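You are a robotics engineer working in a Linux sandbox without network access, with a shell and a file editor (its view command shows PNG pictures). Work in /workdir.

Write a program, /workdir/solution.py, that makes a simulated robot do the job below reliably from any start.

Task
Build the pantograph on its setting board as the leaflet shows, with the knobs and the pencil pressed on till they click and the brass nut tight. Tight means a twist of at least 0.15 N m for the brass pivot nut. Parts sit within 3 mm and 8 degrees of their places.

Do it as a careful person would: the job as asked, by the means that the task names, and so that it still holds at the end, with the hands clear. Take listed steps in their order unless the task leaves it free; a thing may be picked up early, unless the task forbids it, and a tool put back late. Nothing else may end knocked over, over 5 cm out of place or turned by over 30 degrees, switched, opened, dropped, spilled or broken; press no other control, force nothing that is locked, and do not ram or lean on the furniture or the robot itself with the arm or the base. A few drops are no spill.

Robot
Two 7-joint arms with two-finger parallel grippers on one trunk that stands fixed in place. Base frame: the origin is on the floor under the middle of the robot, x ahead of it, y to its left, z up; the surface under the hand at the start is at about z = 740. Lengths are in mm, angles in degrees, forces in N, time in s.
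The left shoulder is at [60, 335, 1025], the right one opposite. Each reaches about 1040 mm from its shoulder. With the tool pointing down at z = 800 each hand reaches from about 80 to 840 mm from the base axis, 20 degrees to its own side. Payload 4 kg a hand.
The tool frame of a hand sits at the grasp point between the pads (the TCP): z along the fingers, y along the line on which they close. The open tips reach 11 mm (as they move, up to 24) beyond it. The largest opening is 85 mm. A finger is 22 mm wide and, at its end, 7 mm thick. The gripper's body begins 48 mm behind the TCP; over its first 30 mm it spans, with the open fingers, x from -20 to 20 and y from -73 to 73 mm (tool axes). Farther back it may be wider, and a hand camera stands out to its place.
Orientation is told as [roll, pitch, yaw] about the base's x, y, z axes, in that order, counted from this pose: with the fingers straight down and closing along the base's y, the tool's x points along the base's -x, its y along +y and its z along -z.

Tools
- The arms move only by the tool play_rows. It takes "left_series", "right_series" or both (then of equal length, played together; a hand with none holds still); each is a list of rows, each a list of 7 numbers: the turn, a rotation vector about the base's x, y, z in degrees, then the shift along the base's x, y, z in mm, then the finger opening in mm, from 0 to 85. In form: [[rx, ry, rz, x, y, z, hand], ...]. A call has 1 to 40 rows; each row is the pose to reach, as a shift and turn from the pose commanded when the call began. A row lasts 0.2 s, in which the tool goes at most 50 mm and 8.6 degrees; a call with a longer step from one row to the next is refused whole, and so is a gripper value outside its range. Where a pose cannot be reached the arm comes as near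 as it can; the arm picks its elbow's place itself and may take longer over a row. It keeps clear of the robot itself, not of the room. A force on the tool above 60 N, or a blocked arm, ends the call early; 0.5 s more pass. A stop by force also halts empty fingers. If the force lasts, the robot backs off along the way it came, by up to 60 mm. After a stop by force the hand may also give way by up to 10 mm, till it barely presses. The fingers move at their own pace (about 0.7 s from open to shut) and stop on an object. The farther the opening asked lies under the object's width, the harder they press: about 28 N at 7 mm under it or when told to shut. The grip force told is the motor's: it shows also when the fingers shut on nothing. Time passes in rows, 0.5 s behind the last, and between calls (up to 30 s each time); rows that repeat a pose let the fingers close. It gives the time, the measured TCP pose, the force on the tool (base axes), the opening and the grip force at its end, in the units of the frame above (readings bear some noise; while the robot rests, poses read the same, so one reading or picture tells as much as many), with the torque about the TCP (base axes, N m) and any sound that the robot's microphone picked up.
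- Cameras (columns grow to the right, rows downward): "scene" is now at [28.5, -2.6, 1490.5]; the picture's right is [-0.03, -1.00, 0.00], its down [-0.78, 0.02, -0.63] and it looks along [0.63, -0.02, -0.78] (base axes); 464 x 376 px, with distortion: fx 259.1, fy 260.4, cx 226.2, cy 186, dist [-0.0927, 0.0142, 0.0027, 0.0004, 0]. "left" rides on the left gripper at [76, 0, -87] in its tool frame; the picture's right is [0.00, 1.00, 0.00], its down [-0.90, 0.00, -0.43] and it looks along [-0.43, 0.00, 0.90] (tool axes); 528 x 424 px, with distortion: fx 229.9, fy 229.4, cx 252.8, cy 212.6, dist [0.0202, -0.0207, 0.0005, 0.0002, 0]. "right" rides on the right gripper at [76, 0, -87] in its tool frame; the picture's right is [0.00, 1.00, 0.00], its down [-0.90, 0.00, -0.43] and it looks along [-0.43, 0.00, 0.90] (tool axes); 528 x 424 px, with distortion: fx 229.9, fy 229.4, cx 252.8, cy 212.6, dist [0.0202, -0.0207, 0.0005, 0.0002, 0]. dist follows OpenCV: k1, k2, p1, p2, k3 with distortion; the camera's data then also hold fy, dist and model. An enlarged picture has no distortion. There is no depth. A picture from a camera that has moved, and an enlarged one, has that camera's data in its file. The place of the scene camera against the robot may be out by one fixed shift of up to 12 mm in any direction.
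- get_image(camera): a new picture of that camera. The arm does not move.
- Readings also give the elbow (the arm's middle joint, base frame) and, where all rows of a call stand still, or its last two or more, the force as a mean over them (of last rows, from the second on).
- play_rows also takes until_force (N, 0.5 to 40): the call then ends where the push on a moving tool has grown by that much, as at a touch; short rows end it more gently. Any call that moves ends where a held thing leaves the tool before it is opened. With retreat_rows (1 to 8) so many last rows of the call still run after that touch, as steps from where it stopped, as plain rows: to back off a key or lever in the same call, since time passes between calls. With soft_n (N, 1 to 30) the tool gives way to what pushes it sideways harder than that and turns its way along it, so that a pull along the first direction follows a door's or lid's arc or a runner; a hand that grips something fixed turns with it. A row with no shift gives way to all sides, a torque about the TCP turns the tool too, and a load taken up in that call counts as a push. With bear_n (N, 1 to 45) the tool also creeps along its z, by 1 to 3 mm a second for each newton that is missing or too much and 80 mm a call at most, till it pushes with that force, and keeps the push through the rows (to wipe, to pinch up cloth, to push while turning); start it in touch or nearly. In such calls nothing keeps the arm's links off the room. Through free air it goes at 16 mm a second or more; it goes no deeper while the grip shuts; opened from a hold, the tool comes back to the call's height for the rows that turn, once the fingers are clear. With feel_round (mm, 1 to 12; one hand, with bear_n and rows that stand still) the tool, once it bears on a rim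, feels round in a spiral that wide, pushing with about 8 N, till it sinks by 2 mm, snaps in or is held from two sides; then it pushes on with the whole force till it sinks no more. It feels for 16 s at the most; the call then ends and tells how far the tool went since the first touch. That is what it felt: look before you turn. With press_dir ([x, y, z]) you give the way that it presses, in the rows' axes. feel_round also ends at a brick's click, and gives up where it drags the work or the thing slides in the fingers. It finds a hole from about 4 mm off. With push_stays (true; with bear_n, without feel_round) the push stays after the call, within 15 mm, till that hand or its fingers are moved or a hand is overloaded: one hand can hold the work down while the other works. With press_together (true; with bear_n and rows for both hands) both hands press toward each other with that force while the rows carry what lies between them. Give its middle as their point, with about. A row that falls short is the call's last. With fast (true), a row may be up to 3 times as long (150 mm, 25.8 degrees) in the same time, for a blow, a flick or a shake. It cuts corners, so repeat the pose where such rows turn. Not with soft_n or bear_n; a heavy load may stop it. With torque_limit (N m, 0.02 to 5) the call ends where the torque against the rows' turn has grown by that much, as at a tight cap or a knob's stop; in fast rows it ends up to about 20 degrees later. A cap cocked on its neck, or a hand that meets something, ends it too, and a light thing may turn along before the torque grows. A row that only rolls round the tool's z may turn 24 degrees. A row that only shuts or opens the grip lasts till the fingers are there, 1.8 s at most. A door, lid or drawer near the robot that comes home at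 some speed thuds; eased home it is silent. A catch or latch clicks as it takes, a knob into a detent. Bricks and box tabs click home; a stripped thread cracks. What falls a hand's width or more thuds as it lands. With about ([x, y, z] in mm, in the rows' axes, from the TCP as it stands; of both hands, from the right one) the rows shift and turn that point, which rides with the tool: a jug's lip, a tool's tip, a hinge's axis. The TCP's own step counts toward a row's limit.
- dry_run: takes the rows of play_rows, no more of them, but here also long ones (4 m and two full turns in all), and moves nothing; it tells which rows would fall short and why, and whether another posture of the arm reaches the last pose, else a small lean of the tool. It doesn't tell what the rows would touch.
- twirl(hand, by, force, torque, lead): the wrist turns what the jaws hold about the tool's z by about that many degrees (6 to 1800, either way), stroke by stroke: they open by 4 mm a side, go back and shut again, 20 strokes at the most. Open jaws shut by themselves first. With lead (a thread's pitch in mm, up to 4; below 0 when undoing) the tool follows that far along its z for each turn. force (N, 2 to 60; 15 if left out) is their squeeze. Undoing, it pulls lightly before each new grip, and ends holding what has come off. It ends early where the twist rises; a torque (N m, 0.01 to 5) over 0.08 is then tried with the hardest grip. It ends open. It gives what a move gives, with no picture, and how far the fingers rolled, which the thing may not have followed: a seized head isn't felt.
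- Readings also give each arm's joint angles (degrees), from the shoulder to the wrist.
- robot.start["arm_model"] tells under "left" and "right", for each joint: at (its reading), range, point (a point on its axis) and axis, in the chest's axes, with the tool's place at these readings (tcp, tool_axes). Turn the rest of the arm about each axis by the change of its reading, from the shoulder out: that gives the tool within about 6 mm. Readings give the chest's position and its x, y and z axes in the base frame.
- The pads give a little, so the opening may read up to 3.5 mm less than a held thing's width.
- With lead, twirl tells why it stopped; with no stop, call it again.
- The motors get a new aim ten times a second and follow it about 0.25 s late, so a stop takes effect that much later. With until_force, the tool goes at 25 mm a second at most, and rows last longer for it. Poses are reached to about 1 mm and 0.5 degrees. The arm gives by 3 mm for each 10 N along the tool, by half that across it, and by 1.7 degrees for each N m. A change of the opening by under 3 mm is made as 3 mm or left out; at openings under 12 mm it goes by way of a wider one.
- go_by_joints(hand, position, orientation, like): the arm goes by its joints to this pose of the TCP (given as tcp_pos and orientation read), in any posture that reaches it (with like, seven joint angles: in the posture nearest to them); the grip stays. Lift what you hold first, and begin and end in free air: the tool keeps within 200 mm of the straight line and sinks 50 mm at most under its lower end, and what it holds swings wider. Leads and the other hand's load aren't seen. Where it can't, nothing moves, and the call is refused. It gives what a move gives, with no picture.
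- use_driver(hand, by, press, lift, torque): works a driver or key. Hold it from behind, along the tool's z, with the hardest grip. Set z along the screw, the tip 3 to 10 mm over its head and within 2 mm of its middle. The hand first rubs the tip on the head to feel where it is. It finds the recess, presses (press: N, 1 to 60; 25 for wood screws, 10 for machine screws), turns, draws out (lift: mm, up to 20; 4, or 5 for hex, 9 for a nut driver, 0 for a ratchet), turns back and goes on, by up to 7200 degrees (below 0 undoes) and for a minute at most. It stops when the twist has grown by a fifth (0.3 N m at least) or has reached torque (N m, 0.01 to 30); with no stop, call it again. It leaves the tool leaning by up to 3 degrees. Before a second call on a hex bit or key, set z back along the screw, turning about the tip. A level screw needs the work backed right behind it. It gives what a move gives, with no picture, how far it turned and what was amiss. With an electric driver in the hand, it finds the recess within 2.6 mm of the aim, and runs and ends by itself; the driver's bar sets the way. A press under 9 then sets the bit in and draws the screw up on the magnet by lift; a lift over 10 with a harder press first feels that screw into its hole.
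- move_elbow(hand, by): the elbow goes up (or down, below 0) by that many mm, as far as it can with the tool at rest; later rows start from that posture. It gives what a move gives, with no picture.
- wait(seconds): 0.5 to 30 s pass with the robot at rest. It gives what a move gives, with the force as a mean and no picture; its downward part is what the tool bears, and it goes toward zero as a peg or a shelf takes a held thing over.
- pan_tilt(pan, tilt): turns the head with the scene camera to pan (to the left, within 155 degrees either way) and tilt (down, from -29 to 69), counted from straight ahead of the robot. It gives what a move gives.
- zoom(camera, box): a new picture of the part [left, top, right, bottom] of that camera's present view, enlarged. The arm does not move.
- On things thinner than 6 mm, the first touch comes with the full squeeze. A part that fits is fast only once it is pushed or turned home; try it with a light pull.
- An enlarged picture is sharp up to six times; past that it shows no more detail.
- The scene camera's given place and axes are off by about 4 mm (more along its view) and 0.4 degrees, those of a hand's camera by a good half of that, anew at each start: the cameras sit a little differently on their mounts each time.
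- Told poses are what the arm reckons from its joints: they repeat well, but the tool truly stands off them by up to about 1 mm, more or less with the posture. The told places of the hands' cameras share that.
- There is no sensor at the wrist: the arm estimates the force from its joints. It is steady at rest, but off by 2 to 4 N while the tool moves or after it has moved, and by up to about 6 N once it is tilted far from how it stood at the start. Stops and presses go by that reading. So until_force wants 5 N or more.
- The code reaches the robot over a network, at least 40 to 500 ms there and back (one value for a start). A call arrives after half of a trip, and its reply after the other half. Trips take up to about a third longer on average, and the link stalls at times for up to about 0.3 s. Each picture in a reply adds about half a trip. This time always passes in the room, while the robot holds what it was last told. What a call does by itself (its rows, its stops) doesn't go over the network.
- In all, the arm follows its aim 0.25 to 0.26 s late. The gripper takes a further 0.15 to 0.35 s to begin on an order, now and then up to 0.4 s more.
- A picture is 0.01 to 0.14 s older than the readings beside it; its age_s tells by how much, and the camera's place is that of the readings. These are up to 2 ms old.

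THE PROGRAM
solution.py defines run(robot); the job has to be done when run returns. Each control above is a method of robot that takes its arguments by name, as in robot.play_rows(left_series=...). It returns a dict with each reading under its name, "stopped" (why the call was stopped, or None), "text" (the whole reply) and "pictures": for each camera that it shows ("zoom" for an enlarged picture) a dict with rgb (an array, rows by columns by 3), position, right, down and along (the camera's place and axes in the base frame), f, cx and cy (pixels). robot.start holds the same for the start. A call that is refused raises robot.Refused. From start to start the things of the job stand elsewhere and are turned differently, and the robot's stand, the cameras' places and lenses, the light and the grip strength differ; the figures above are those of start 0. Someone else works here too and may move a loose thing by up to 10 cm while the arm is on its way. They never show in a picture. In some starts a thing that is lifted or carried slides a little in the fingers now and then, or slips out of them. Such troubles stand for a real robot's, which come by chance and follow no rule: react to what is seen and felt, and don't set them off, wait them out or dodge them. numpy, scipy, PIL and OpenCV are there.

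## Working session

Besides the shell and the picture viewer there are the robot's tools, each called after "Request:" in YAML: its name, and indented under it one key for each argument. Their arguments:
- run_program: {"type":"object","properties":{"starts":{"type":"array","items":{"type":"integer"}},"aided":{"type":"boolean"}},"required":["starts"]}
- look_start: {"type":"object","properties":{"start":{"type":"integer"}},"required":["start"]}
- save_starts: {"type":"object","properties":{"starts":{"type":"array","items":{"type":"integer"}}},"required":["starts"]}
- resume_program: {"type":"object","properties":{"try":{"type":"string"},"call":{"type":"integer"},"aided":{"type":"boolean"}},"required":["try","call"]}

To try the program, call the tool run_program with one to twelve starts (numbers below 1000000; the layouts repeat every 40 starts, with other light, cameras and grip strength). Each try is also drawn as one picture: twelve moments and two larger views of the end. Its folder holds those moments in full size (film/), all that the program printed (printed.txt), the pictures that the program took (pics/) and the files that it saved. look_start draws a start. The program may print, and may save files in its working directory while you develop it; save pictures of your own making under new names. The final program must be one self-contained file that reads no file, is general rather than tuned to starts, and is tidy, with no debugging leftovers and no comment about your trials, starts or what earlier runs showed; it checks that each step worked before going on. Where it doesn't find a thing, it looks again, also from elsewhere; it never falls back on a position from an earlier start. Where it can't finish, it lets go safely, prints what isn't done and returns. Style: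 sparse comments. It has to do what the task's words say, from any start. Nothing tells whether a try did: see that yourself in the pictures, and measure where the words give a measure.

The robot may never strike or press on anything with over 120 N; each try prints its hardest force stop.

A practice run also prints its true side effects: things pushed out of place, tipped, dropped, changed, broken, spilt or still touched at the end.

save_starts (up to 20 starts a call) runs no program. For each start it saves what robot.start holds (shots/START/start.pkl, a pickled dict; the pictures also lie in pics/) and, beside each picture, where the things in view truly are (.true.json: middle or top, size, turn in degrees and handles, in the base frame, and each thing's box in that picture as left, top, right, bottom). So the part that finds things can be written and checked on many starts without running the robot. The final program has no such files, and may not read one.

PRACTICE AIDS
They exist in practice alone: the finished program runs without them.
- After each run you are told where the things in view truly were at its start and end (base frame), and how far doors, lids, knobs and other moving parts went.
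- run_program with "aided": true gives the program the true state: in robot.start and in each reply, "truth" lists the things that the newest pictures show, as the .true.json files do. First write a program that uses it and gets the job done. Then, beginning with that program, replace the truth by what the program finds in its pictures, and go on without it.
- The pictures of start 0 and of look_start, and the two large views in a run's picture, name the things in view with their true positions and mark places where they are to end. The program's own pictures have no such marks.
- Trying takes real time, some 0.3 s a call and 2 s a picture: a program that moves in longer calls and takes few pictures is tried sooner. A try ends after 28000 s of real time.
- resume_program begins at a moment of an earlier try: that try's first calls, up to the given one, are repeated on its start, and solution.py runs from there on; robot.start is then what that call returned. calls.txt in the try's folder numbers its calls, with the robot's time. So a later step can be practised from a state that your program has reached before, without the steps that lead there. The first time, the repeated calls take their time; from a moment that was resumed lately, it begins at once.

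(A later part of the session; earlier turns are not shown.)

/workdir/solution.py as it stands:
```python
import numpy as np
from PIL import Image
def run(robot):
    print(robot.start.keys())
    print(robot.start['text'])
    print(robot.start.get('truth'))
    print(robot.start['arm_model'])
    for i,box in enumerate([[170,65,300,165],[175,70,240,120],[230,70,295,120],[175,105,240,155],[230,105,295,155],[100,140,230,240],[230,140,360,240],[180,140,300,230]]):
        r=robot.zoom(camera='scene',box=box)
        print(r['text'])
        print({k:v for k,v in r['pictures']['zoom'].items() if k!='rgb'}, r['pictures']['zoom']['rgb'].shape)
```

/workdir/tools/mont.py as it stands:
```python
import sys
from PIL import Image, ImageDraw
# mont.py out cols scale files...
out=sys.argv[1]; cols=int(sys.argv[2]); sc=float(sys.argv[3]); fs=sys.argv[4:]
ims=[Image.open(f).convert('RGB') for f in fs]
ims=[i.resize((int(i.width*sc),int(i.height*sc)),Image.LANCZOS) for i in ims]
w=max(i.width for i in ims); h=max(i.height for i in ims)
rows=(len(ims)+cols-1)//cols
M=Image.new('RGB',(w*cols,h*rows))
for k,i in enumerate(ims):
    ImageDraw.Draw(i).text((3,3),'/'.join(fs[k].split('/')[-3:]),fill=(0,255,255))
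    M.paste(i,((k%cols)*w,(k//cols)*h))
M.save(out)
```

```bash
cd /workdir; python3 tools/mont.py view/a.png 4 1.0 $(for i in $(seq 0 19); do echo shots/$i/pics/000_scene.png; done); cat > tools/truth.py <<'EOF'
import json,glob,pickle,sys
for s in range(20):
    seen={}
    for c in ['scene','left','right']:
        for t in json.load(open(f'shots/{s}/pics/000_{c}.true.json'))['things']:
            seen[(t['name'],tuple(t['centre']))]=t
    st=pickle.load(open(f'shots/{s}/start.pkl','rb'))
    print('start',s,st['left_tcp_pos'],st['right_tcp_pos'],st['head pan, tilt'],st['chest position'])
    print('   ','; '.join(f"{n.split()[-1] if 'board' not in n and 'bar' not in n else n[:9]} {[int(x) for x in c]} {int(t['yaw'])}{' T%d'%t['tilt'] if t['tilt'] else ''}" for (n,c),t in sorted(seen.items())))
EOF
python3 tools/truth.py
```

```text
start 0 [521.0, 154.6, 1007.8] [476.5, -262.0, 1077.8] [-1.8, 50.9] [-0.0, 0.0, 1024.9]
    nut [495, -169, 759] 80; pencil [745, -360, 801] -90; pantograp [620, -60, 774] -90; pencil ba [620, -285, 770] -180; knob [453, -373, 747] 131; knob [521, -354, 759] 135; knob [538, -459, 759] -115; plain lon [620, 165, 764] -180; tracer [532, 371, 764] 73; setting b [645, -60, 776] -90; short bar [620, -350, 764] -180; short bar [620, 230, 764] -180; glide [488, 371, 764] -18; glide [704, 358, 776] -150; glide [773, 310, 776] -28
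start 1 [507.0, 273.8, 1053.8] [481.8, -252.2, 1051.5] [-5.8, 54.9] [-0.1, 0.0, 1024.7]
    nut [785, -316, 750] 117 T32; pencil [745, -260, 801] -90; pantograp [620, 40, 774] -90; pencil ba [620, -185, 770] -180; knob [507, -300, 759] 38; knob [647, -373, 759] 120; knob [726, -376, 759] -43; knob [765, -364, 759] -152; plain lon [620, 265, 764] -180; tracer [520, 320, 776] 180; setting b [645, 40, 776] -90; short bar [620, -250, 764] -180; short bar [620, 330, 764] -180; glide [488, 155, 776] -86; glide [710, 415, 781] -90; glide [832, 422, 751] -89 T90
start 2 [495.0, 223.8, 1046.1] [503.9, -201.5, 1019.7] [-3.3, 50.5] [-0.0, -0.1, 1024.9]
    nut [475, -445, 753] -10 T90; pencil [745, -310, 801] -90; pantograp [620, -10, 774] -90; pencil ba [620, -235, 770] -180; knob [476, -111, 759] 17; knob [490, -289, 759] -39; knob [584, -476, 747] -75 T180; knob [737, -366, 759] -136; plain lon [620, 215, 764] -180; tracer [486, 120, 776] -150; setting b [645, -10, 776] -90; short bar [620, -300, 764] -180; short bar [620, 280, 764] -180; glide [673, 466, 751] 175 T90; glide [738, 402, 776] -9; glide [783, 421, 764] -96
start 3 [397.4, 232.1, 1100.8] [525.2, -139.4, 1014.3] [10.2, 55.7] [0.0, 0.0, 1024.8]
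    nut [419, 4, 759] 96; pencil [695, -210, 801] -90; pantograp [570, 90, 774] -90; pencil ba [570, -135, 770] -180; knob [403, -241, 747] -73; knob [587, -315, 759] -43; knob [653, -369, 747] -30 T180; knob [697, -296, 759] -23; plain lon [570, 315, 764] -180; tracer [421, 230, 776] -128; setting b [595, 90, 776] -90; short bar [570, -200, 764] -180; short bar [570, 380, 764] -180; glide [457, 498, 776] -72; glide [460, 396, 776] -32; glide [581, 547, 751] 1 T90
start 4 [518.8, 159.9, 1036.0] [501.0, -376.8, 1022.3] [-3.5, 57.0] [0.1, -0.0, 1024.9]
    nut [580, -494, 747] -108; pencil [695, -360, 801] -90; pantograp [570, -60, 774] -90; pencil ba [570, -285, 770] -180; knob [404, -328, 747] 53; knob [470, -403, 759] -114; knob [695, -490, 747] -153; knob [737, -470, 747] -20; plain lon [570, 165, 764] -180; tracer [468, 256, 776] -3; setting b [595, -60, 776] -90; short bar [570, -350, 764] -180; short bar [570, 230, 764] -180; glide [549, 387, 751] 174 T90; glide [591, 416, 751] 177 T90; glide [783, 330, 751] -72 T90
start 5 [452.9, 80.9, 1095.8] [515.2, -360.2, 1057.1] [-0.9, 54.5] [0.1, 0.0, 1024.8]
    nut [419, -452, 759] -175; pencil [695, -360, 801] -90; pantograp [570, -60, 774] -90; pencil ba [570, -285, 770] -180; knob [402, -395, 747] 63; knob [442, -355, 759] 91; knob [465, -318, 759] 177; knob [700, -415, 759] -151; plain lon [570, 165, 764] -180; tracer [705, 372, 764] -61; setting b [595, -60, 776] -90; short bar [570, -350, 764] -180; short bar [570, 230, 764] -180; glide [420, 371, 764] 131; glide [446, 325, 776] 111; glide [469, 215, 776] -4
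start 6 [528.3, 128.9, 1008.5] [498.0, -217.7, 1021.2] [-7.5, 46.3] [-0.0, -0.0, 1024.8]
    nut [557, -393, 759] -37; pencil [745, -360, 801] -90; pantograp [620, -60, 774] -90; pencil ba [620, -285, 770] -180; knob [468, -294, 759] 107; knob [490, -344, 759] 179; knob [616, -435, 759] -110; knob [659, -518, 747] 166 T180; plain lon [620, 165, 764] -180; tracer [473, 331, 776] 9; setting b [645, -60, 776] -90; short bar [620, -350, 764] -180; short bar [620, 230, 764] -180; glide [493, 248, 776] -30; glide [575, 372, 764] -16; glide [728, 416, 751] 180 T90
start 7 [437.6, 142.2, 1047.0] [471.4, -270.6, 1020.3] [1.0, 60.3] [-0.1, -0.0, 1024.8]
    nut [452, -340, 753] -88 T90; pencil [745, -360, 801] -90; pantograp [620, -60, 774] -90; pencil ba [620, -285, 770] -180; knob [484, -461, 759] -57; knob [514, -405, 759] 2; knob [640, -498, 749] -166 T90; knob [787, -491, 747] -22; plain lon [620, 165, 764] -180; tracer [542, 353, 776] -86; setting b [645, -60, 776] -90; short bar [620, -350, 764] -180; short bar [620, 230, 764] -180; glide [468, 231, 776] 121; glide [533, 274, 776] 145; glide [861, 353, 751] 88 T90
start 8 [529.2, 122.3, 1013.0] [477.2, -260.8, 1049.1] [-10.1, 45.2] [-0.1, -0.1, 1024.6]
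    nut [535, -194, 759] 71; pencil [795, -360, 801] -90; pantograp [670, -60, 774] -90; pencil ba [670, -285, 770] -180; knob [476, -451, 747] 13 T180; knob [554, -477, 759] 132; knob [576, -394, 759] 117; knob [788, -457, 759] -21; plain lon [670, 165, 764] -180; tracer [554, 260, 776] -81; setting b [695, -60, 776] -90; short bar [670, -350, 764] -180; short bar [670, 230, 764] -180; glide [502, 81, 764] -96; glide [672, 354, 776] 142; glide [738, 372, 764] -57
start 9 [443.0, 123.4, 1066.1] [405.7, -215.3, 1089.2] [0.5, 51.4] [-0.0, 0.0, 1024.8]
    nut [577, -378, 759] 162; pencil [745, -260, 801] -90; pantograp [620, 40, 774] -90; pencil ba [620, -185, 770] -180; knob [430, -316, 747] 92 T180; knob [519, -264, 759] 60; knob [724, -317, 759] 118; knob [774, -345, 759] -30; plain lon [620, 265, 764] -180; tracer [765, 455, 776] 162; setting b [645, 40, 776] -90; short bar [620, -250, 764] -180; short bar [620, 330, 764] -180; glide [467, 109, 776] 136; glide [501, 362, 776] -91; glide [516, 310, 776] 12
start 10 [516.9, 168.1, 996.5] [450.6, -303.8, 1054.7] [-10.7, 49.1] [-0.2, -0.0, 1024.7]
    nut [453, -383, 759] 146; pencil [695, -360, 801] -90; pantograp [570, -60, 774] -90; pencil ba [570, -285, 770] -180; knob [433, -495, 749] 177 T89; knob [577, -471, 759] -174; knob [591, -429, 759] 158; knob [707, -428, 759] -155; plain lon [570, 165, 764] -180; tracer [777, 307, 751] 84 T90; setting b [595, -60, 776] -90; short bar [570, -350, 764] -180; short bar [570, 230, 764] -180; glide [442, 340, 776] -129; glide [591, 340, 780] 101 T7; glide [635, 371, 764] 60
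start 11 [444.0, 120.7, 1042.6] [516.5, -389.7, 1003.6] [-3.1, 54.6] [-0.3, -0.1, 1024.8]
    nut [578, -427, 759] -126; pencil [695, -360, 801] -90; pantograp [570, -60, 774] -90; pencil ba [570, -285, 770] -180; knob [401, -479, 747] 125; knob [455, -345, 759] 24; knob [566, -492, 747] 38; knob [611, -510, 747] 163 T180; plain lon [570, 165, 764] -180; tracer [614, 371, 753] 156 T79; setting b [595, -60, 776] -90; short bar [570, -350, 764] -180; short bar [570, 230, 764] -180; glide [406, 252, 753] 49 T77; glide [428, 320, 776] 145; glide [693, 347, 776] 97
start 12 [441.6, 127.4, 1046.0] [539.1, -320.4, 998.2] [-6.6, 54.3] [0.0, -0.0, 1024.7]
    nut [418, -207, 759] -105; pencil [695, -410, 801] -90; pantograp [570, -110, 774] -90; pencil ba [570, -335, 770] -180; knob [404, -438, 747] 142; knob [404, -307, 747] 47; knob [438, -271, 759] 83; knob [699, -496, 759] -139; plain lon [570, 115, 764] -180; tracer [699, 360, 751] 0 T90; setting b [595, -110, 776] -90; short bar [570, -400, 764] -180; short bar [570, 180, 764] -180; glide [418, 94, 776] -123; glide [431, 200, 776] -109; glide [605, 321, 764] -118
start 13 [436.4, 144.4, 1086.5] [515.3, -173.7, 997.9] [-3.3, 48.9] [-0.0, 0.2, 1024.9]
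    nut [453, -131, 750] -173 T29; pencil [745, -310, 801] -90; pantograp [620, -10, 774] -90; pencil ba [620, -235, 770] -180; knob [451, -423, 749] 103 T89; knob [453, -350, 747] -137; knob [491, -382, 759] -116; knob [747, -441, 749] 178 T89; plain lon [620, 215, 764] -180; tracer [604, 423, 764] 64; setting b [645, -10, 776] -90; short bar [620, -300, 764] -180; short bar [620, 280, 764] -180; glide [496, 140, 776] -126; glide [503, 390, 776] 61; glide [690, 403, 776] -15
start 14 [450.3, 93.6, 1061.1] [460.4, -289.0, 1026.3] [-3.6, 44.3] [-0.1, -0.4, 1024.9]
    nut [450, -329, 759] 120; pencil [695, -360, 801] -90; pantograp [570, -60, 774] -90; pencil ba [570, -285, 770] -180; knob [435, -406, 759] -69; knob [518, -431, 759] 130; knob [558, -441, 759] -113; knob [692, -473, 759] 78; plain lon [570, 165, 764] -180; tracer [432, 80, 776] -56; setting b [595, -60, 776] -90; short bar [570, -350, 764] -180; short bar [570, 230, 764] -180; glide [447, 240, 776] 122; glide [692, 311, 776] 127; glide [733, 358, 764] 69
start 15 [444.9, 116.7, 1103.1] [484.4, -246.4, 1062.9] [5.9, 59.1] [0.1, 0.1, 1024.8]
    nut [515, -384, 759] -153; pencil [695, -310, 801] -90; pantograp [570, -10, 774] -90; pencil ba [570, -235, 770] -180; knob [389, -389, 747] 121 T180; knob [465, -322, 759] 57; knob [509, -427, 759] -177; knob [676, -404, 759] -151; plain lon [570, 215, 764] -180; tracer [610, 456, 751] 168 T90; setting b [595, -10, 776] -90; short bar [570, -300, 764] -180; short bar [570, 280, 764] -180; glide [408, 308, 753] -114 T75; glide [644, 460, 751] 0 T90; glide [704, 381, 776] -179
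start 16 [481.3, 401.7, 1011.5] [453.6, -74.1, 1079.5] [4.8, 53.6] [-0.1, 0.2, 1025.0]
    nut [444, -2, 759] -170; pencil [695, -260, 801] -90; pantograp [570, 40, 774] -90; pencil ba [570, -185, 770] -180; knob [404, -71, 747] -34; knob [548, -394, 747] -32; knob [601, -379, 759] 38; knob [668, -390, 747] 88; plain lon [570, 265, 764] -180; tracer [732, 470, 764] 124; setting b [595, 40, 776] -90; short bar [570, -250, 764] 180; short bar [570, 330, 764] 180; glide [417, 361, 776] 30; glide [510, 467, 764] -92; glide [619, 469, 753] -17 T77
start 17 [502.8, 204.4, 998.1] [498.6, -216.1, 1022.2] [-4.1, 53.7] [0.1, 0.1, 1024.8]
    nut [789, -421, 747] 23; pencil [745, -310, 801] -90; pantograp [620, -10, 774] -90; pencil ba [620, -235, 770] -180; knob [420, -337, 747] 110 T180; knob [448, -401, 749] 90 T90; knob [475, -89, 759] 149; knob [657, -381, 759] 21; plain lon [620, 215, 764] -180; tracer [660, 401, 776] 135; setting b [645, -10, 776] -90; short bar [620, -300, 764] -180; short bar [620, 280, 764] -180; glide [452, 253, 764] 160; glide [518, 298, 776] 116; glide [786, 420, 764] 40
start 18 [454.4, 67.4, 1073.0] [440.6, -318.3, 1085.6] [-4.5, 57.8] [-0.0, 0.2, 1024.8]
    nut [467, -471, 759] 8; pencil [695, -360, 801] -90; pantograp [570, -60, 774] -90; pencil ba [570, -285, 770] -180; knob [468, -357, 759] -54; knob [556, -439, 759] -7; knob [587, -490, 749] -3 T88; knob [598, -449, 759] 12; plain lon [570, 165, 764] -180; tracer [420, 154, 776] 10; setting b [595, -60, 776] -90; short bar [570, -350, 764] -180; short bar [570, 230, 764] -180; glide [407, 30, 753] -152 T76; glide [468, 231, 776] 113; glide [519, 373, 764] -77
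start 19 [436.8, 144.0, 1069.7] [484.9, -245.6, 1004.8] [-3.4, 50.6] [0.2, 0.0, 1024.8]
    nut [404, -401, 749] 10 T31; pencil [695, -360, 801] -90; pantograp [570, -60, 774] -90; pencil ba [570, -285, 770] -180; knob [405, -440, 749] 75 T90; knob [423, -246, 759] -143; knob [468, -537, 749] -9 T90; knob [478, -327, 759] 170; plain lon [570, 165, 764] -180; tracer [517, 382, 751] -1 T102; setting b [595, -60, 776] -90; short bar [570, -350, 764] -180; short bar [570, 230, 764] -180; glide [458, 255, 776] 77; glide [697, 369, 764] 90; glide [784, 314, 751] -90 T90
```

View /workdir/view/a.png

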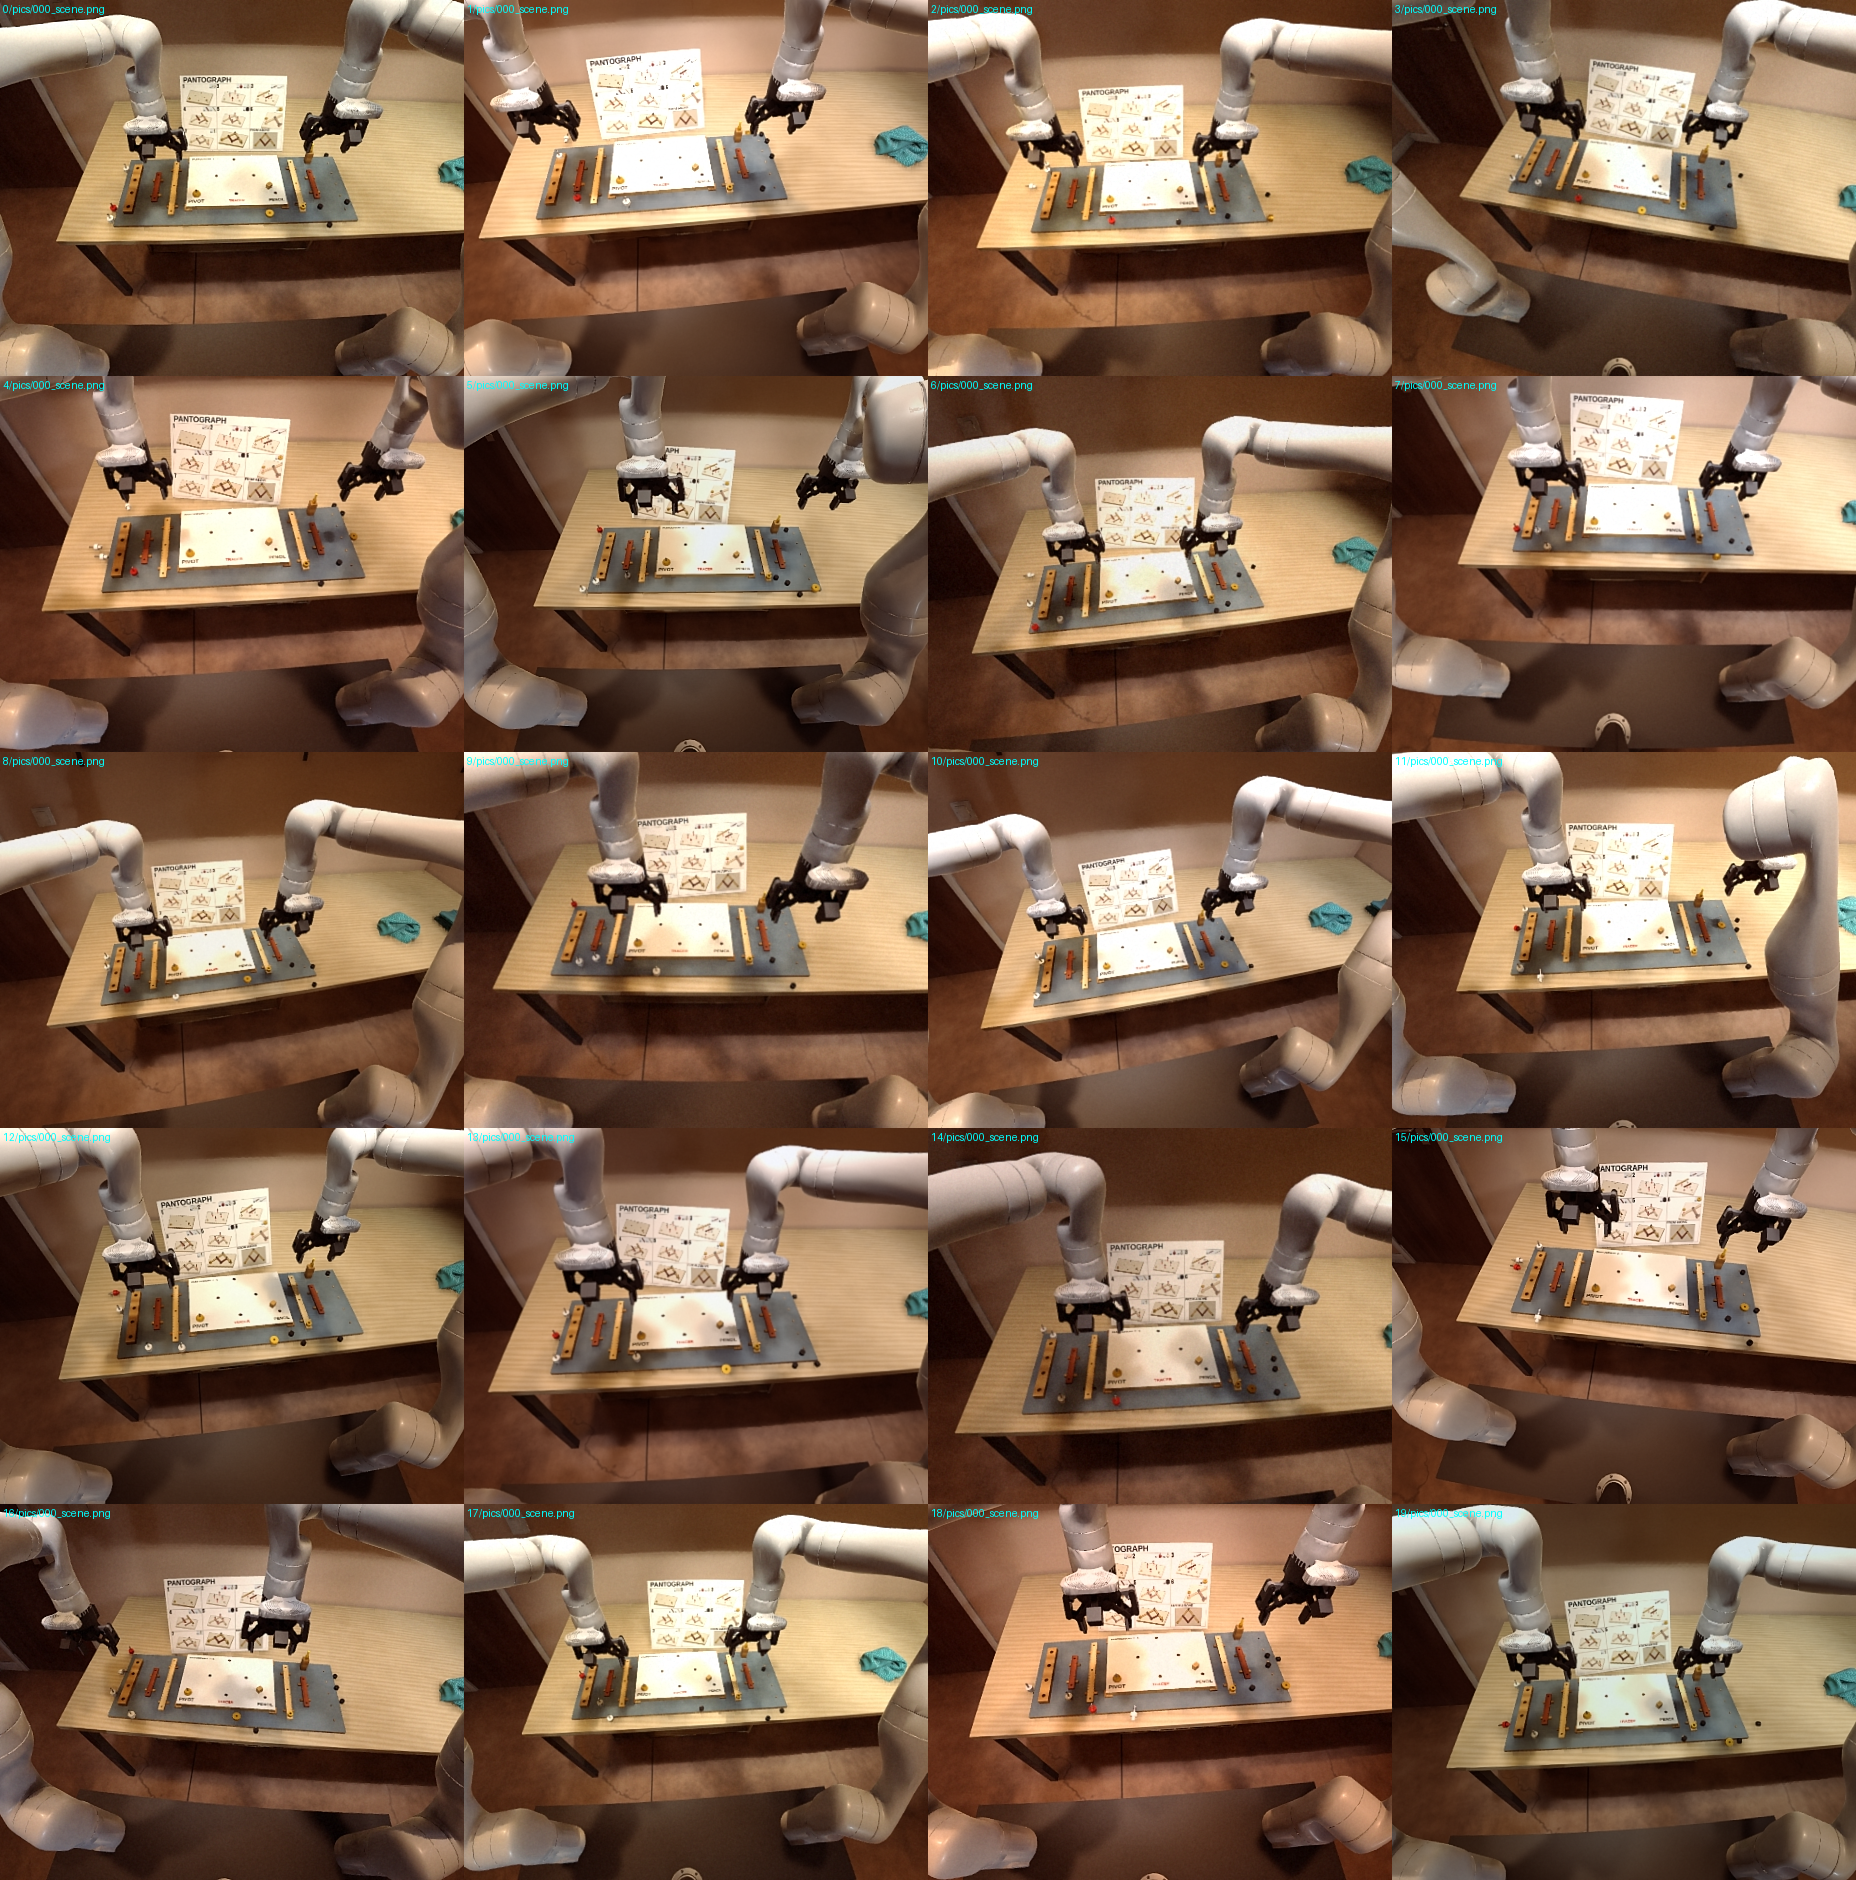

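```bash
cd /workdir; mkdir -p exp; cat > exp/base.py <<'EOF'
import numpy as np, time, pickle
from scipy.spatial.transform import Rotation as Rot
np.set_printoptions(precision=2,suppress=True,linewidth=200)
R0=np.diag([-1.,1.,-1.])
def ori(r=0,p=0,y=0): return Rot.from_euler('xyz',[r,p,y],degrees=True).as_matrix()@R0
class B:
    def __init__(s,robot):
        s.r=robot; s.last=robot.start; s.w={h:float(np.clip(robot.start[h+'_gripper_width'],0,85)) for h in('left','right')}
        s.truth=robot.start.get('truth')
    def pose(s,h): return np.array(s.last[h+'_tcp_pos'],float), ori(*s.last[h+'_orientation'])
    def play(s,**k):
        s.last=s.r.play_rows(**k); return s.last
    def move(s,h,p=None,R=None,w=None,step=40,astep=8,hold=0,**k):
        p0,Ra=s.pose(h)
        p=p0 if p is None else np.array(p,float); R=Ra if R is None else R
        if w is not None: s.w[h]=w
        rv=Rot.from_matrix(R@Ra.T).as_rotvec(degrees=True); d=p-p0
        n=int(max(1,np.ceil(np.linalg.norm(d)/step),np.ceil(np.linalg.norm(rv)/astep)))
        rows=[[*(rv*i/n),*(d*i/n),s.w[h]] for i in range(1,n+1)]
        rows+= [rows[-1]]*hold
        r=s.play(**{h+'_series':[[float(x) for x in q] for q in rows]},**k)
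        p1,R1=s.pose(h)
        print(h,'t',r['time'],'err',p1-p,Rot.from_matrix(R1@R.T).as_rotvec(degrees=True),'F',r[h+'_ft_force'],'w',r[h+'_gripper_width'],r[h+'_grip_force'],'j',r[h+'_joint angles'],r['stopped'], list(r.get('pictures',{})))
        return r
    def proj(s,h,P):
        import cv2
        p,R=s.pose(h); c=s.r.start['pictures'][h]
        p0=np.array(s.r.start[h+'_tcp_pos']);Ra=ori(*s.r.start[h+'_orientation'])
        A=np.array([c['right'],c['down'],c['along']])@Ra@R.T; o=p+R@Ra.T@(np.array(c['position'])-p0)
        q=A@(np.array(P)-o)
        return np.array([c['cx']+c['f']*q[0]/q[2],c['cy']+c['f']*q[1]/q[2]]),q[2]
    def zoom(s,h,P,half):
        u,z=s.proj(h,P); a=max(44,half*230/z); b=a*424/528
        u=np.clip(u,[a,b],[528-a,424-b])
        return s.r.zoom(camera=h,box=[float(u[0]-a),float(u[1]-b),float(u[0]+a),float(u[1]+b)])
    def view(s,h,P,R,dist,half):
        along=R@np.array([-0.43,0,0.903]); cam=np.array(P)-along*dist
        s.move(h,cam-R@np.array([76,0,-87.]),R)
        return s.zoom(h,P,half)
EOF
cat > exp/e1.py <<'EOF'
def run(robot):
    b=B(robot)
    print(robot.start['pictures']['left'].keys())
    t=time.time()
    r=b.move('left',[500,300,950],ori(0,0,0)); print(r['text']); print(time.time()-t)
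    t=time.time()
    b.view('left',[486,120,776],ori(0,-35,0),190,40);print(time.time()-t)
    b.view('left',[575,130,785],ori(0,-35,0),200,40)
    b.view('left',[575,130,785],ori(0,0,0),190,40)
    b.view('left',[575,-10,770],ori(0,0,0),190,40)
    b.view('left',[520,215,768],ori(0,0,0),190,40)
    b.move('left',[600,400,900],ori(0,0,0))
    b.view('left',[673,466,751],ori(0,20,0),190,40)
    b.view('left',[738,402,776],ori(0,-30,0),220,40)
    b.view('right',[476,-111,759],ori(0,-35,0),190,40)
    b.view('right',[510,-235,770],ori(0,-35,0),190,40)
    b.view('right',[510,-235,770],ori(0,20,0),190,40)
    b.view('right',[475,-445,753],ori(0,0,0),190,40)
    b.view('right',[584,-476,747],ori(0,0,0),190,40)
    b.move('right',[600,-400,900],ori(0,0,0))
    b.view('right',[745,-310,815],ori(0,-35,0),230,60)
    b.view('right',[590,-130,780],ori(0,-35,0),220,60)
    for h,P in (('left',[600,250,950]),('right',[600,-250,950])):
        b.move(h,P,ori(0,0,0)); robot.get_image(camera=h)
    r=robot.dry_run(right_series=[[0,0,90,0,0,0,85],[0,0,-90,0,0,0,85],[0,0,-170,0,0,0,85],[0,0,0,300,0,-150,85]]); print(r)
EOF
cat exp/base.py exp/e1.py > solution.py
```

```text
(no output)
```

Request:
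run_program:
  starts: [2]

```text
start 2: the program ran to its end; ended at 45 s after 36 calls; force stops 0; side effects: none; picture: runs/004_start2/film.png
truly, at the start (base frame, mm): white glide middle [783.0, 421.0, 764.0], turned -96.0 degrees; white glide middle [673.0, 466.0, 751.0], turned 175.0 degrees; red tracer middle [486.0, 120.0, 776.0], turned -150.0 degrees; white glide middle [738.0, 402.0, 776.0], turned -9.0 degrees; plain long bar middle [620.0, 215.0, 764.0], turned -180.0 degrees; short bar middle [620.0, 280.0, 764.0], turned -180.0 degrees; pencil bar middle [620.0, -235.0, 770.0], turned -180.0 degrees; short bar middle [620.0, -300.0, 764.0], turned -180.0 degrees; pivot knob middle [476.0, -111.0, 759.0], turned 17.0 degrees; pivot knob middle [490.0, -289.0, 759.0], turned -39.0 degrees; pivot knob middle [737.0, -366.0, 759.0], turned -136.0 degrees; pivot knob middle [584.0, -476.0, 747.0], turned -75.0 degrees; brass pivot nut middle [475.0, -445.0, 753.0], turned -10.0 degrees; collared pencil middle [745.0, -310.0, 801.0], turned -90.0 degrees; setting board middle [645.0, -10.0, 776.0], turned -90.0 degrees; pantograph parts board middle [620.0, -10.0, 774.0], turned -90.0 degrees
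truly, at the end (base frame, mm): white glide middle [673.0, 466.0, 751.0], turned 175.0 degrees; red tracer middle [486.0, 120.0, 776.0], turned -150.0 degrees; white glide middle [738.0, 402.0, 776.0], turned -9.0 degrees; plain long bar middle [620.0, 215.0, 764.0], turned -180.0 degrees; short bar middle [620.0, 280.0, 764.0], turned -180.0 degrees; pencil bar middle [620.0, -235.0, 770.0], turned -180.0 degrees; short bar middle [620.0, -300.0, 764.0], turned -180.0 degrees; pivot knob middle [476.0, -111.0, 759.0], turned 17.0 degrees; pivot knob middle [490.0, -289.0, 759.0], turned -39.0 degrees; pivot knob middle [737.0, -366.0, 759.0], turned -136.0 degrees; pivot knob middle [584.0, -476.0, 747.0], turned -75.0 degrees; brass pivot nut middle [475.0, -445.0, 753.0], turned -10.0 degrees; collared pencil middle [745.0, -310.0, 801.0], turned -90.0 degrees; setting board middle [645.0, -10.0, 776.0], turned -90.0 degrees; pantograph parts board middle [620.0, -10.0, 774.0], turned -90.0 degrees; pantograph leaflet middle [902.0, 43.0, 873.0], turned -89.0 degrees
9.8 err [-0.2   0.3  -0.57] [0.3 0.1 0.3] F [-0.5, -0.4, -0.9] w 85.1 0.1 j [21.9, 53.9, -27.1, 62.3, 23.4, 69.1, 132.1] None []
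left t 11.9 err [0.2  0.2  0.73] [-0.  -0.2 -0.3] F [-0.4, -1.8, -0.9] w 85.1 0.0 j [-5.0, 37.8, -29.7, 97.5, 23.2, 50.7, 146.0] None []
left t 13.8 err [ 0.3 -0.2  0.3] [-0.2  0.4  0.1] F [0.2, -1.4, 0.2] w 85.1 0.1 j [-25.7, 44.0, -34.2, 76.6, 24.7, 67.3, 169.3] None []
left t 16.5 err [-22.57 -15.5   14.38] [ 0.  -4.7  0. ] F [-0.2, -2.6, -0.3] w 85.1 0.1 j [-19.5, 78.4, -74.7, 24.6, 70.1, 109.6, 175.4] None []
left t 18.6 err [0.24 0.3  1.  ] [-0.   0.1  0.1] F [0.6, -2.0, -0.9] w 85.1 0.0 j [-49.3, 67.9, -81.9, 100.3, 94.5, 60.0, 123.4] None []
right t 21.6 err [-0.12  0.3   0.29] [-0.25 -0.1  -0.27] F [1.5, -1.2, -0.6] w 85.1 0.0 j [21.3, 38.3, -39.1, 134.9, 104.3, 50.7, 32.6] None []
right t 24.0 err [-0.02  0.5  -0.01] [ 0.08 -0.1   0.26] F [1.5, -0.8, -1.8] w 85.1 0.0 j [-4.0, 32.6, -36.3, 143.4, 127.5, 40.0, 33.2] None []
right t 28.2 err [ 0.23 -1.4  -0.42] [ 0.09  0.2  -0.13] F [0.3, 0.3, 0.4] w 85.1 0.0 j [-11.1, 56.7, -43.7, 70.5, 27.6, 84.3, 148.8] None []
right t 30.9 err [ 0.7   1.4  -0.07] [-0.1 -0.   0.1] F [0.1, -1.2, -0.5] w 85.1 0.0 j [-45.7, 40.6, -46.2, 106.4, 38.1, 49.8, 160.6] None []
right t 33.0 err [-1.6  -1.1   0.83] [-0.1 -0.   0.1] F [0.5, -1.1, 0.3] w 85.1 0.2 j [-39.4, 51.5, -44.1, 83.1, 38.5, 61.1, 167.3] None []
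right t 35.1 err [ 0.6  0.1 -1. ] [ 0.1  0.1 -0.1] F [1.0, -0.7, 0.3] w 85.1 0.0 j [-31.0, 47.5, -46.2, 76.7, 34.4, 70.1, 162.6] None []
right t 37.0 err [-0.02 -0.4  -0.13] [ 0.33 -0.2   0.13] F [2.0, -0.9, -0.9] w 85.1 0.0 j [-10.5, 31.6, -18.2, 107.9, 60.1, 11.9, 121.7] None []
right t 39.9 err [0.58 0.8  0.4 ] [-0.25 -0.   -0.07] F [2.3, -1.1, -1.0] w 85.1 0.1 j [67.3, 33.2, 42.8, 126.2, 53.4, -2.8, 90.6] None []
left t 41.7 err [-0.5  0.5  0.1] [ 0.2 -0.4 -0.2] F [-1.2, -0.9, -1.2] w 85.1 0.0 j [-23.4, 60.7, -83.5, 72.0, 60.6, 93.1, 132.4] None []
right t 45.0 err [-1.1 -0.2 -0.7] [-0.2  0.1 -0.2] F [1.0, -0.4, 0.7] w 85.1 0.1 j [-8.3, 40.3, -31.9, 72.3, 21.0, 73.3, 156.3] None []
{'stopped': None, 'text': 'right hand would fall short: row 1, 2, 4 (row 1: joint 6, 7 at its end (1 is at the shoulder); short by 1.0 mm and 39.0 degrees; no clear posture reaches the last pose from here)', 'right hand would fall short': 'row 1, 2, 4 (row 1: joint 6, 7 at its end (1 is at the shoulder); short by 1.0 mm and 39.0 degrees; no clear posture reaches the last pose from here)', 'pictures': {}}
```

```bash
cd /workdir; head -c 2500 runs/004_start2/printed.txt; ls runs/004_start2/pics/*.png; python3 tools/mont.py view/a.png 4 0.95 runs/004_start2/pics/0*_zoom.png runs/004_start2/pics/01[5-9]_{left,right}.png 2>&1 | tail -1; python3 tools/mont.py view/a.png 4 0.95 $(ls runs/004_start2/pics/*.png | tail -n +4)
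```

```text
dict_keys(['position', 'right', 'down', 'along', 'f', 'cx', 'cy', 'fy', 'dist', 'model', 'age_s', 'rgb'])
left t 1.4 err [ 0.   0.3 -0.5] [-0.1  0.1  0.1] F [-1.3, -1.5, -0.7] w 85.1 0.1 j [-13.0, 25.5, -23.9, 95.0, 11.2, 62.0, 165.8] None []
time: 1.4
left_tcp_pos: [500.0, 300.3, 949.5]
left_orientation: [-0.1, 0.1, 0.1]
left_ft_force: [-1.3, -1.5, -0.7]
left_torque: [-0.06, -0.39, 0.09]
left_gripper_width: 85.1
left_grip_force: 0.1
left_joint angles: [-13.0, 25.5, -23.9, 95.0, 11.2, 62.0, 165.8]
left_elbow: [233.0, 375.8, 1406.0]
right_tcp_pos: [503.8, -201.5, 1019.7]
right_orientation: [-0.1, 0.1, 0.0]
right_ft_force: [0.3, -0.3, 0.0]
right_torque: [0.05, -0.01, -0.02]
right_gripper_width: 85.1
right_grip_force: 0.0
right_joint angles: [-15.9, 31.5, -53.4, 82.0, 25.3, 79.1, 141.8]
right_elbow: [265.1, -397.0, 1385.9]
left joints allow a turn about the tool's z of: [60.0, -360.0]
chest position: [-0.0, -0.1, 1024.9]
chest axes: [[1.0, 0.0, 0.0], [0.0, 1.0, 0.0], [0.0, 0.0, 1.0]]
head pan, tilt: [-3.3, 50.5]
1.2158598899841309
left t 4.2 err [ 0.38 -0.9   0.79] [ 0.  -0.3  0.2] F [-0.7, -0.9, -0.2] w 85.1 0.0 j [87.7, 38.5, 57.4, 136.8, 44.7, -10.8, 89.0] None []
3.391780138015747
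left t 5.6 err [-0.42  0.7  -0.14] [0.16 0.2  0.01] F [-1.9, 0.9, -0.1] w 85.1 0.0 j [67.2, 34.3, 43.5, 126.3, 54.3, -4.4, 89.6] None []
left t 8.1 err [ 0.1  -0.3  -0.17] [-0.3 -0.1 -0.3] F [-0.7, -0.6, -0.4] w 85.1 0.0 j [5.6, 44.8, -28.9, 79.1, 22.6, 61.6, 142.3] None []
left t 9.8 err [-0.2   0.3  -0.57] [0.3 0.1 0.3] F [-0.5, -0.4, -0.9] w 85.1 0.1 j [21.9, 53.9, -27.1, 62.3, 23.4, 69.1, 132.1] None []
left t 11.9 err [0.2  0.2  0.73] [-0.  -0.2 -0.3] F [-0.4, -1.8, -0.9] w 85.1 0.0 j [-5.0, 37.8, -29.7, 97.5, 23.2, 50.7, 146.0] None []
left t 13.8 err [ 0.3 -0.2  0.3] [-0.2  0.4  0.1] F [0.2, -1.4, 0.2] w 85.1 0.1 j [-25.7, 44.0, -34.2, 76.6, 24.7, 67.3, 169.3] None []
left t 16.5 err [-22.57 -15.5   14.38] [ 0.  -4.7  0. ] F [-0.2, -2.6, -0.3] w 85.1 0.1 j [-19.5, 78.4, -74.7, 24.6, 70.1, 109.6, 175.4] None []
left t 18.6 err [0.24 0.3  1.  ] [-0.   0.1  0.1] F [0.6, -2.0, -0.9] w 85.1 0.0 j [-49.3, 67.9, -81.9, 100.3, 94.5, 60.0, 123.4] None []
right t 21.6 err [-0.12  0.3   0.29] [-0.25 -0.1  -0.27] F [1.5, -1.2, -0.6] w 85.1 0.0 j [21.3, 38.3, -39.1, 134.9, 104.3, 50.7, 32.6] None []
right t 24.0 err [-0.02  0.5  -0.01] [ 0.08 -0.1   0.26] F [1.5, -0.8, -1.8] w 85.1 0.0 j [-4.0, 32.6, -36.3, 143.4, 127.5, 40.0, 33.2] None []
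right t 28.2 err [ 0.23 -1.4  -0.42] [ 0.09 runs/004_start2/pics/000_left.png
runs/004_start2/pics/000_right.png
runs/004_start2/pics/000_scene.png
runs/004_start2/pics/003_zoom.png
runs/004_start2/pics/006_zoom.png
runs/004_start2/pics/008_zoom.png
runs/004_start2/pics/010_zoom.png
runs/004_start2/pics/013_zoom.png
runs/004_start2/pics/016_zoom.png
runs/004_start2/pics/019_zoom.png
runs/004_start2/pics/021_zoom.png
runs/004_start2/pics/024_zoom.png
runs/004_start2/pics/026_zoom.png
runs/004_start2/pics/029_zoom.png
runs/004_start2/pics/031_zoom.png
runs/004_start2/pics/035_zoom.png
runs/004_start2/pics/037_zoom.png
runs/004_start2/pics/039_left.png
runs/004_start2/pics/042_right.png
FileNotFoundError: [Errno 2] No such file or directory: 'runs/004_start2/pics/01[5-9]_left.png'
```

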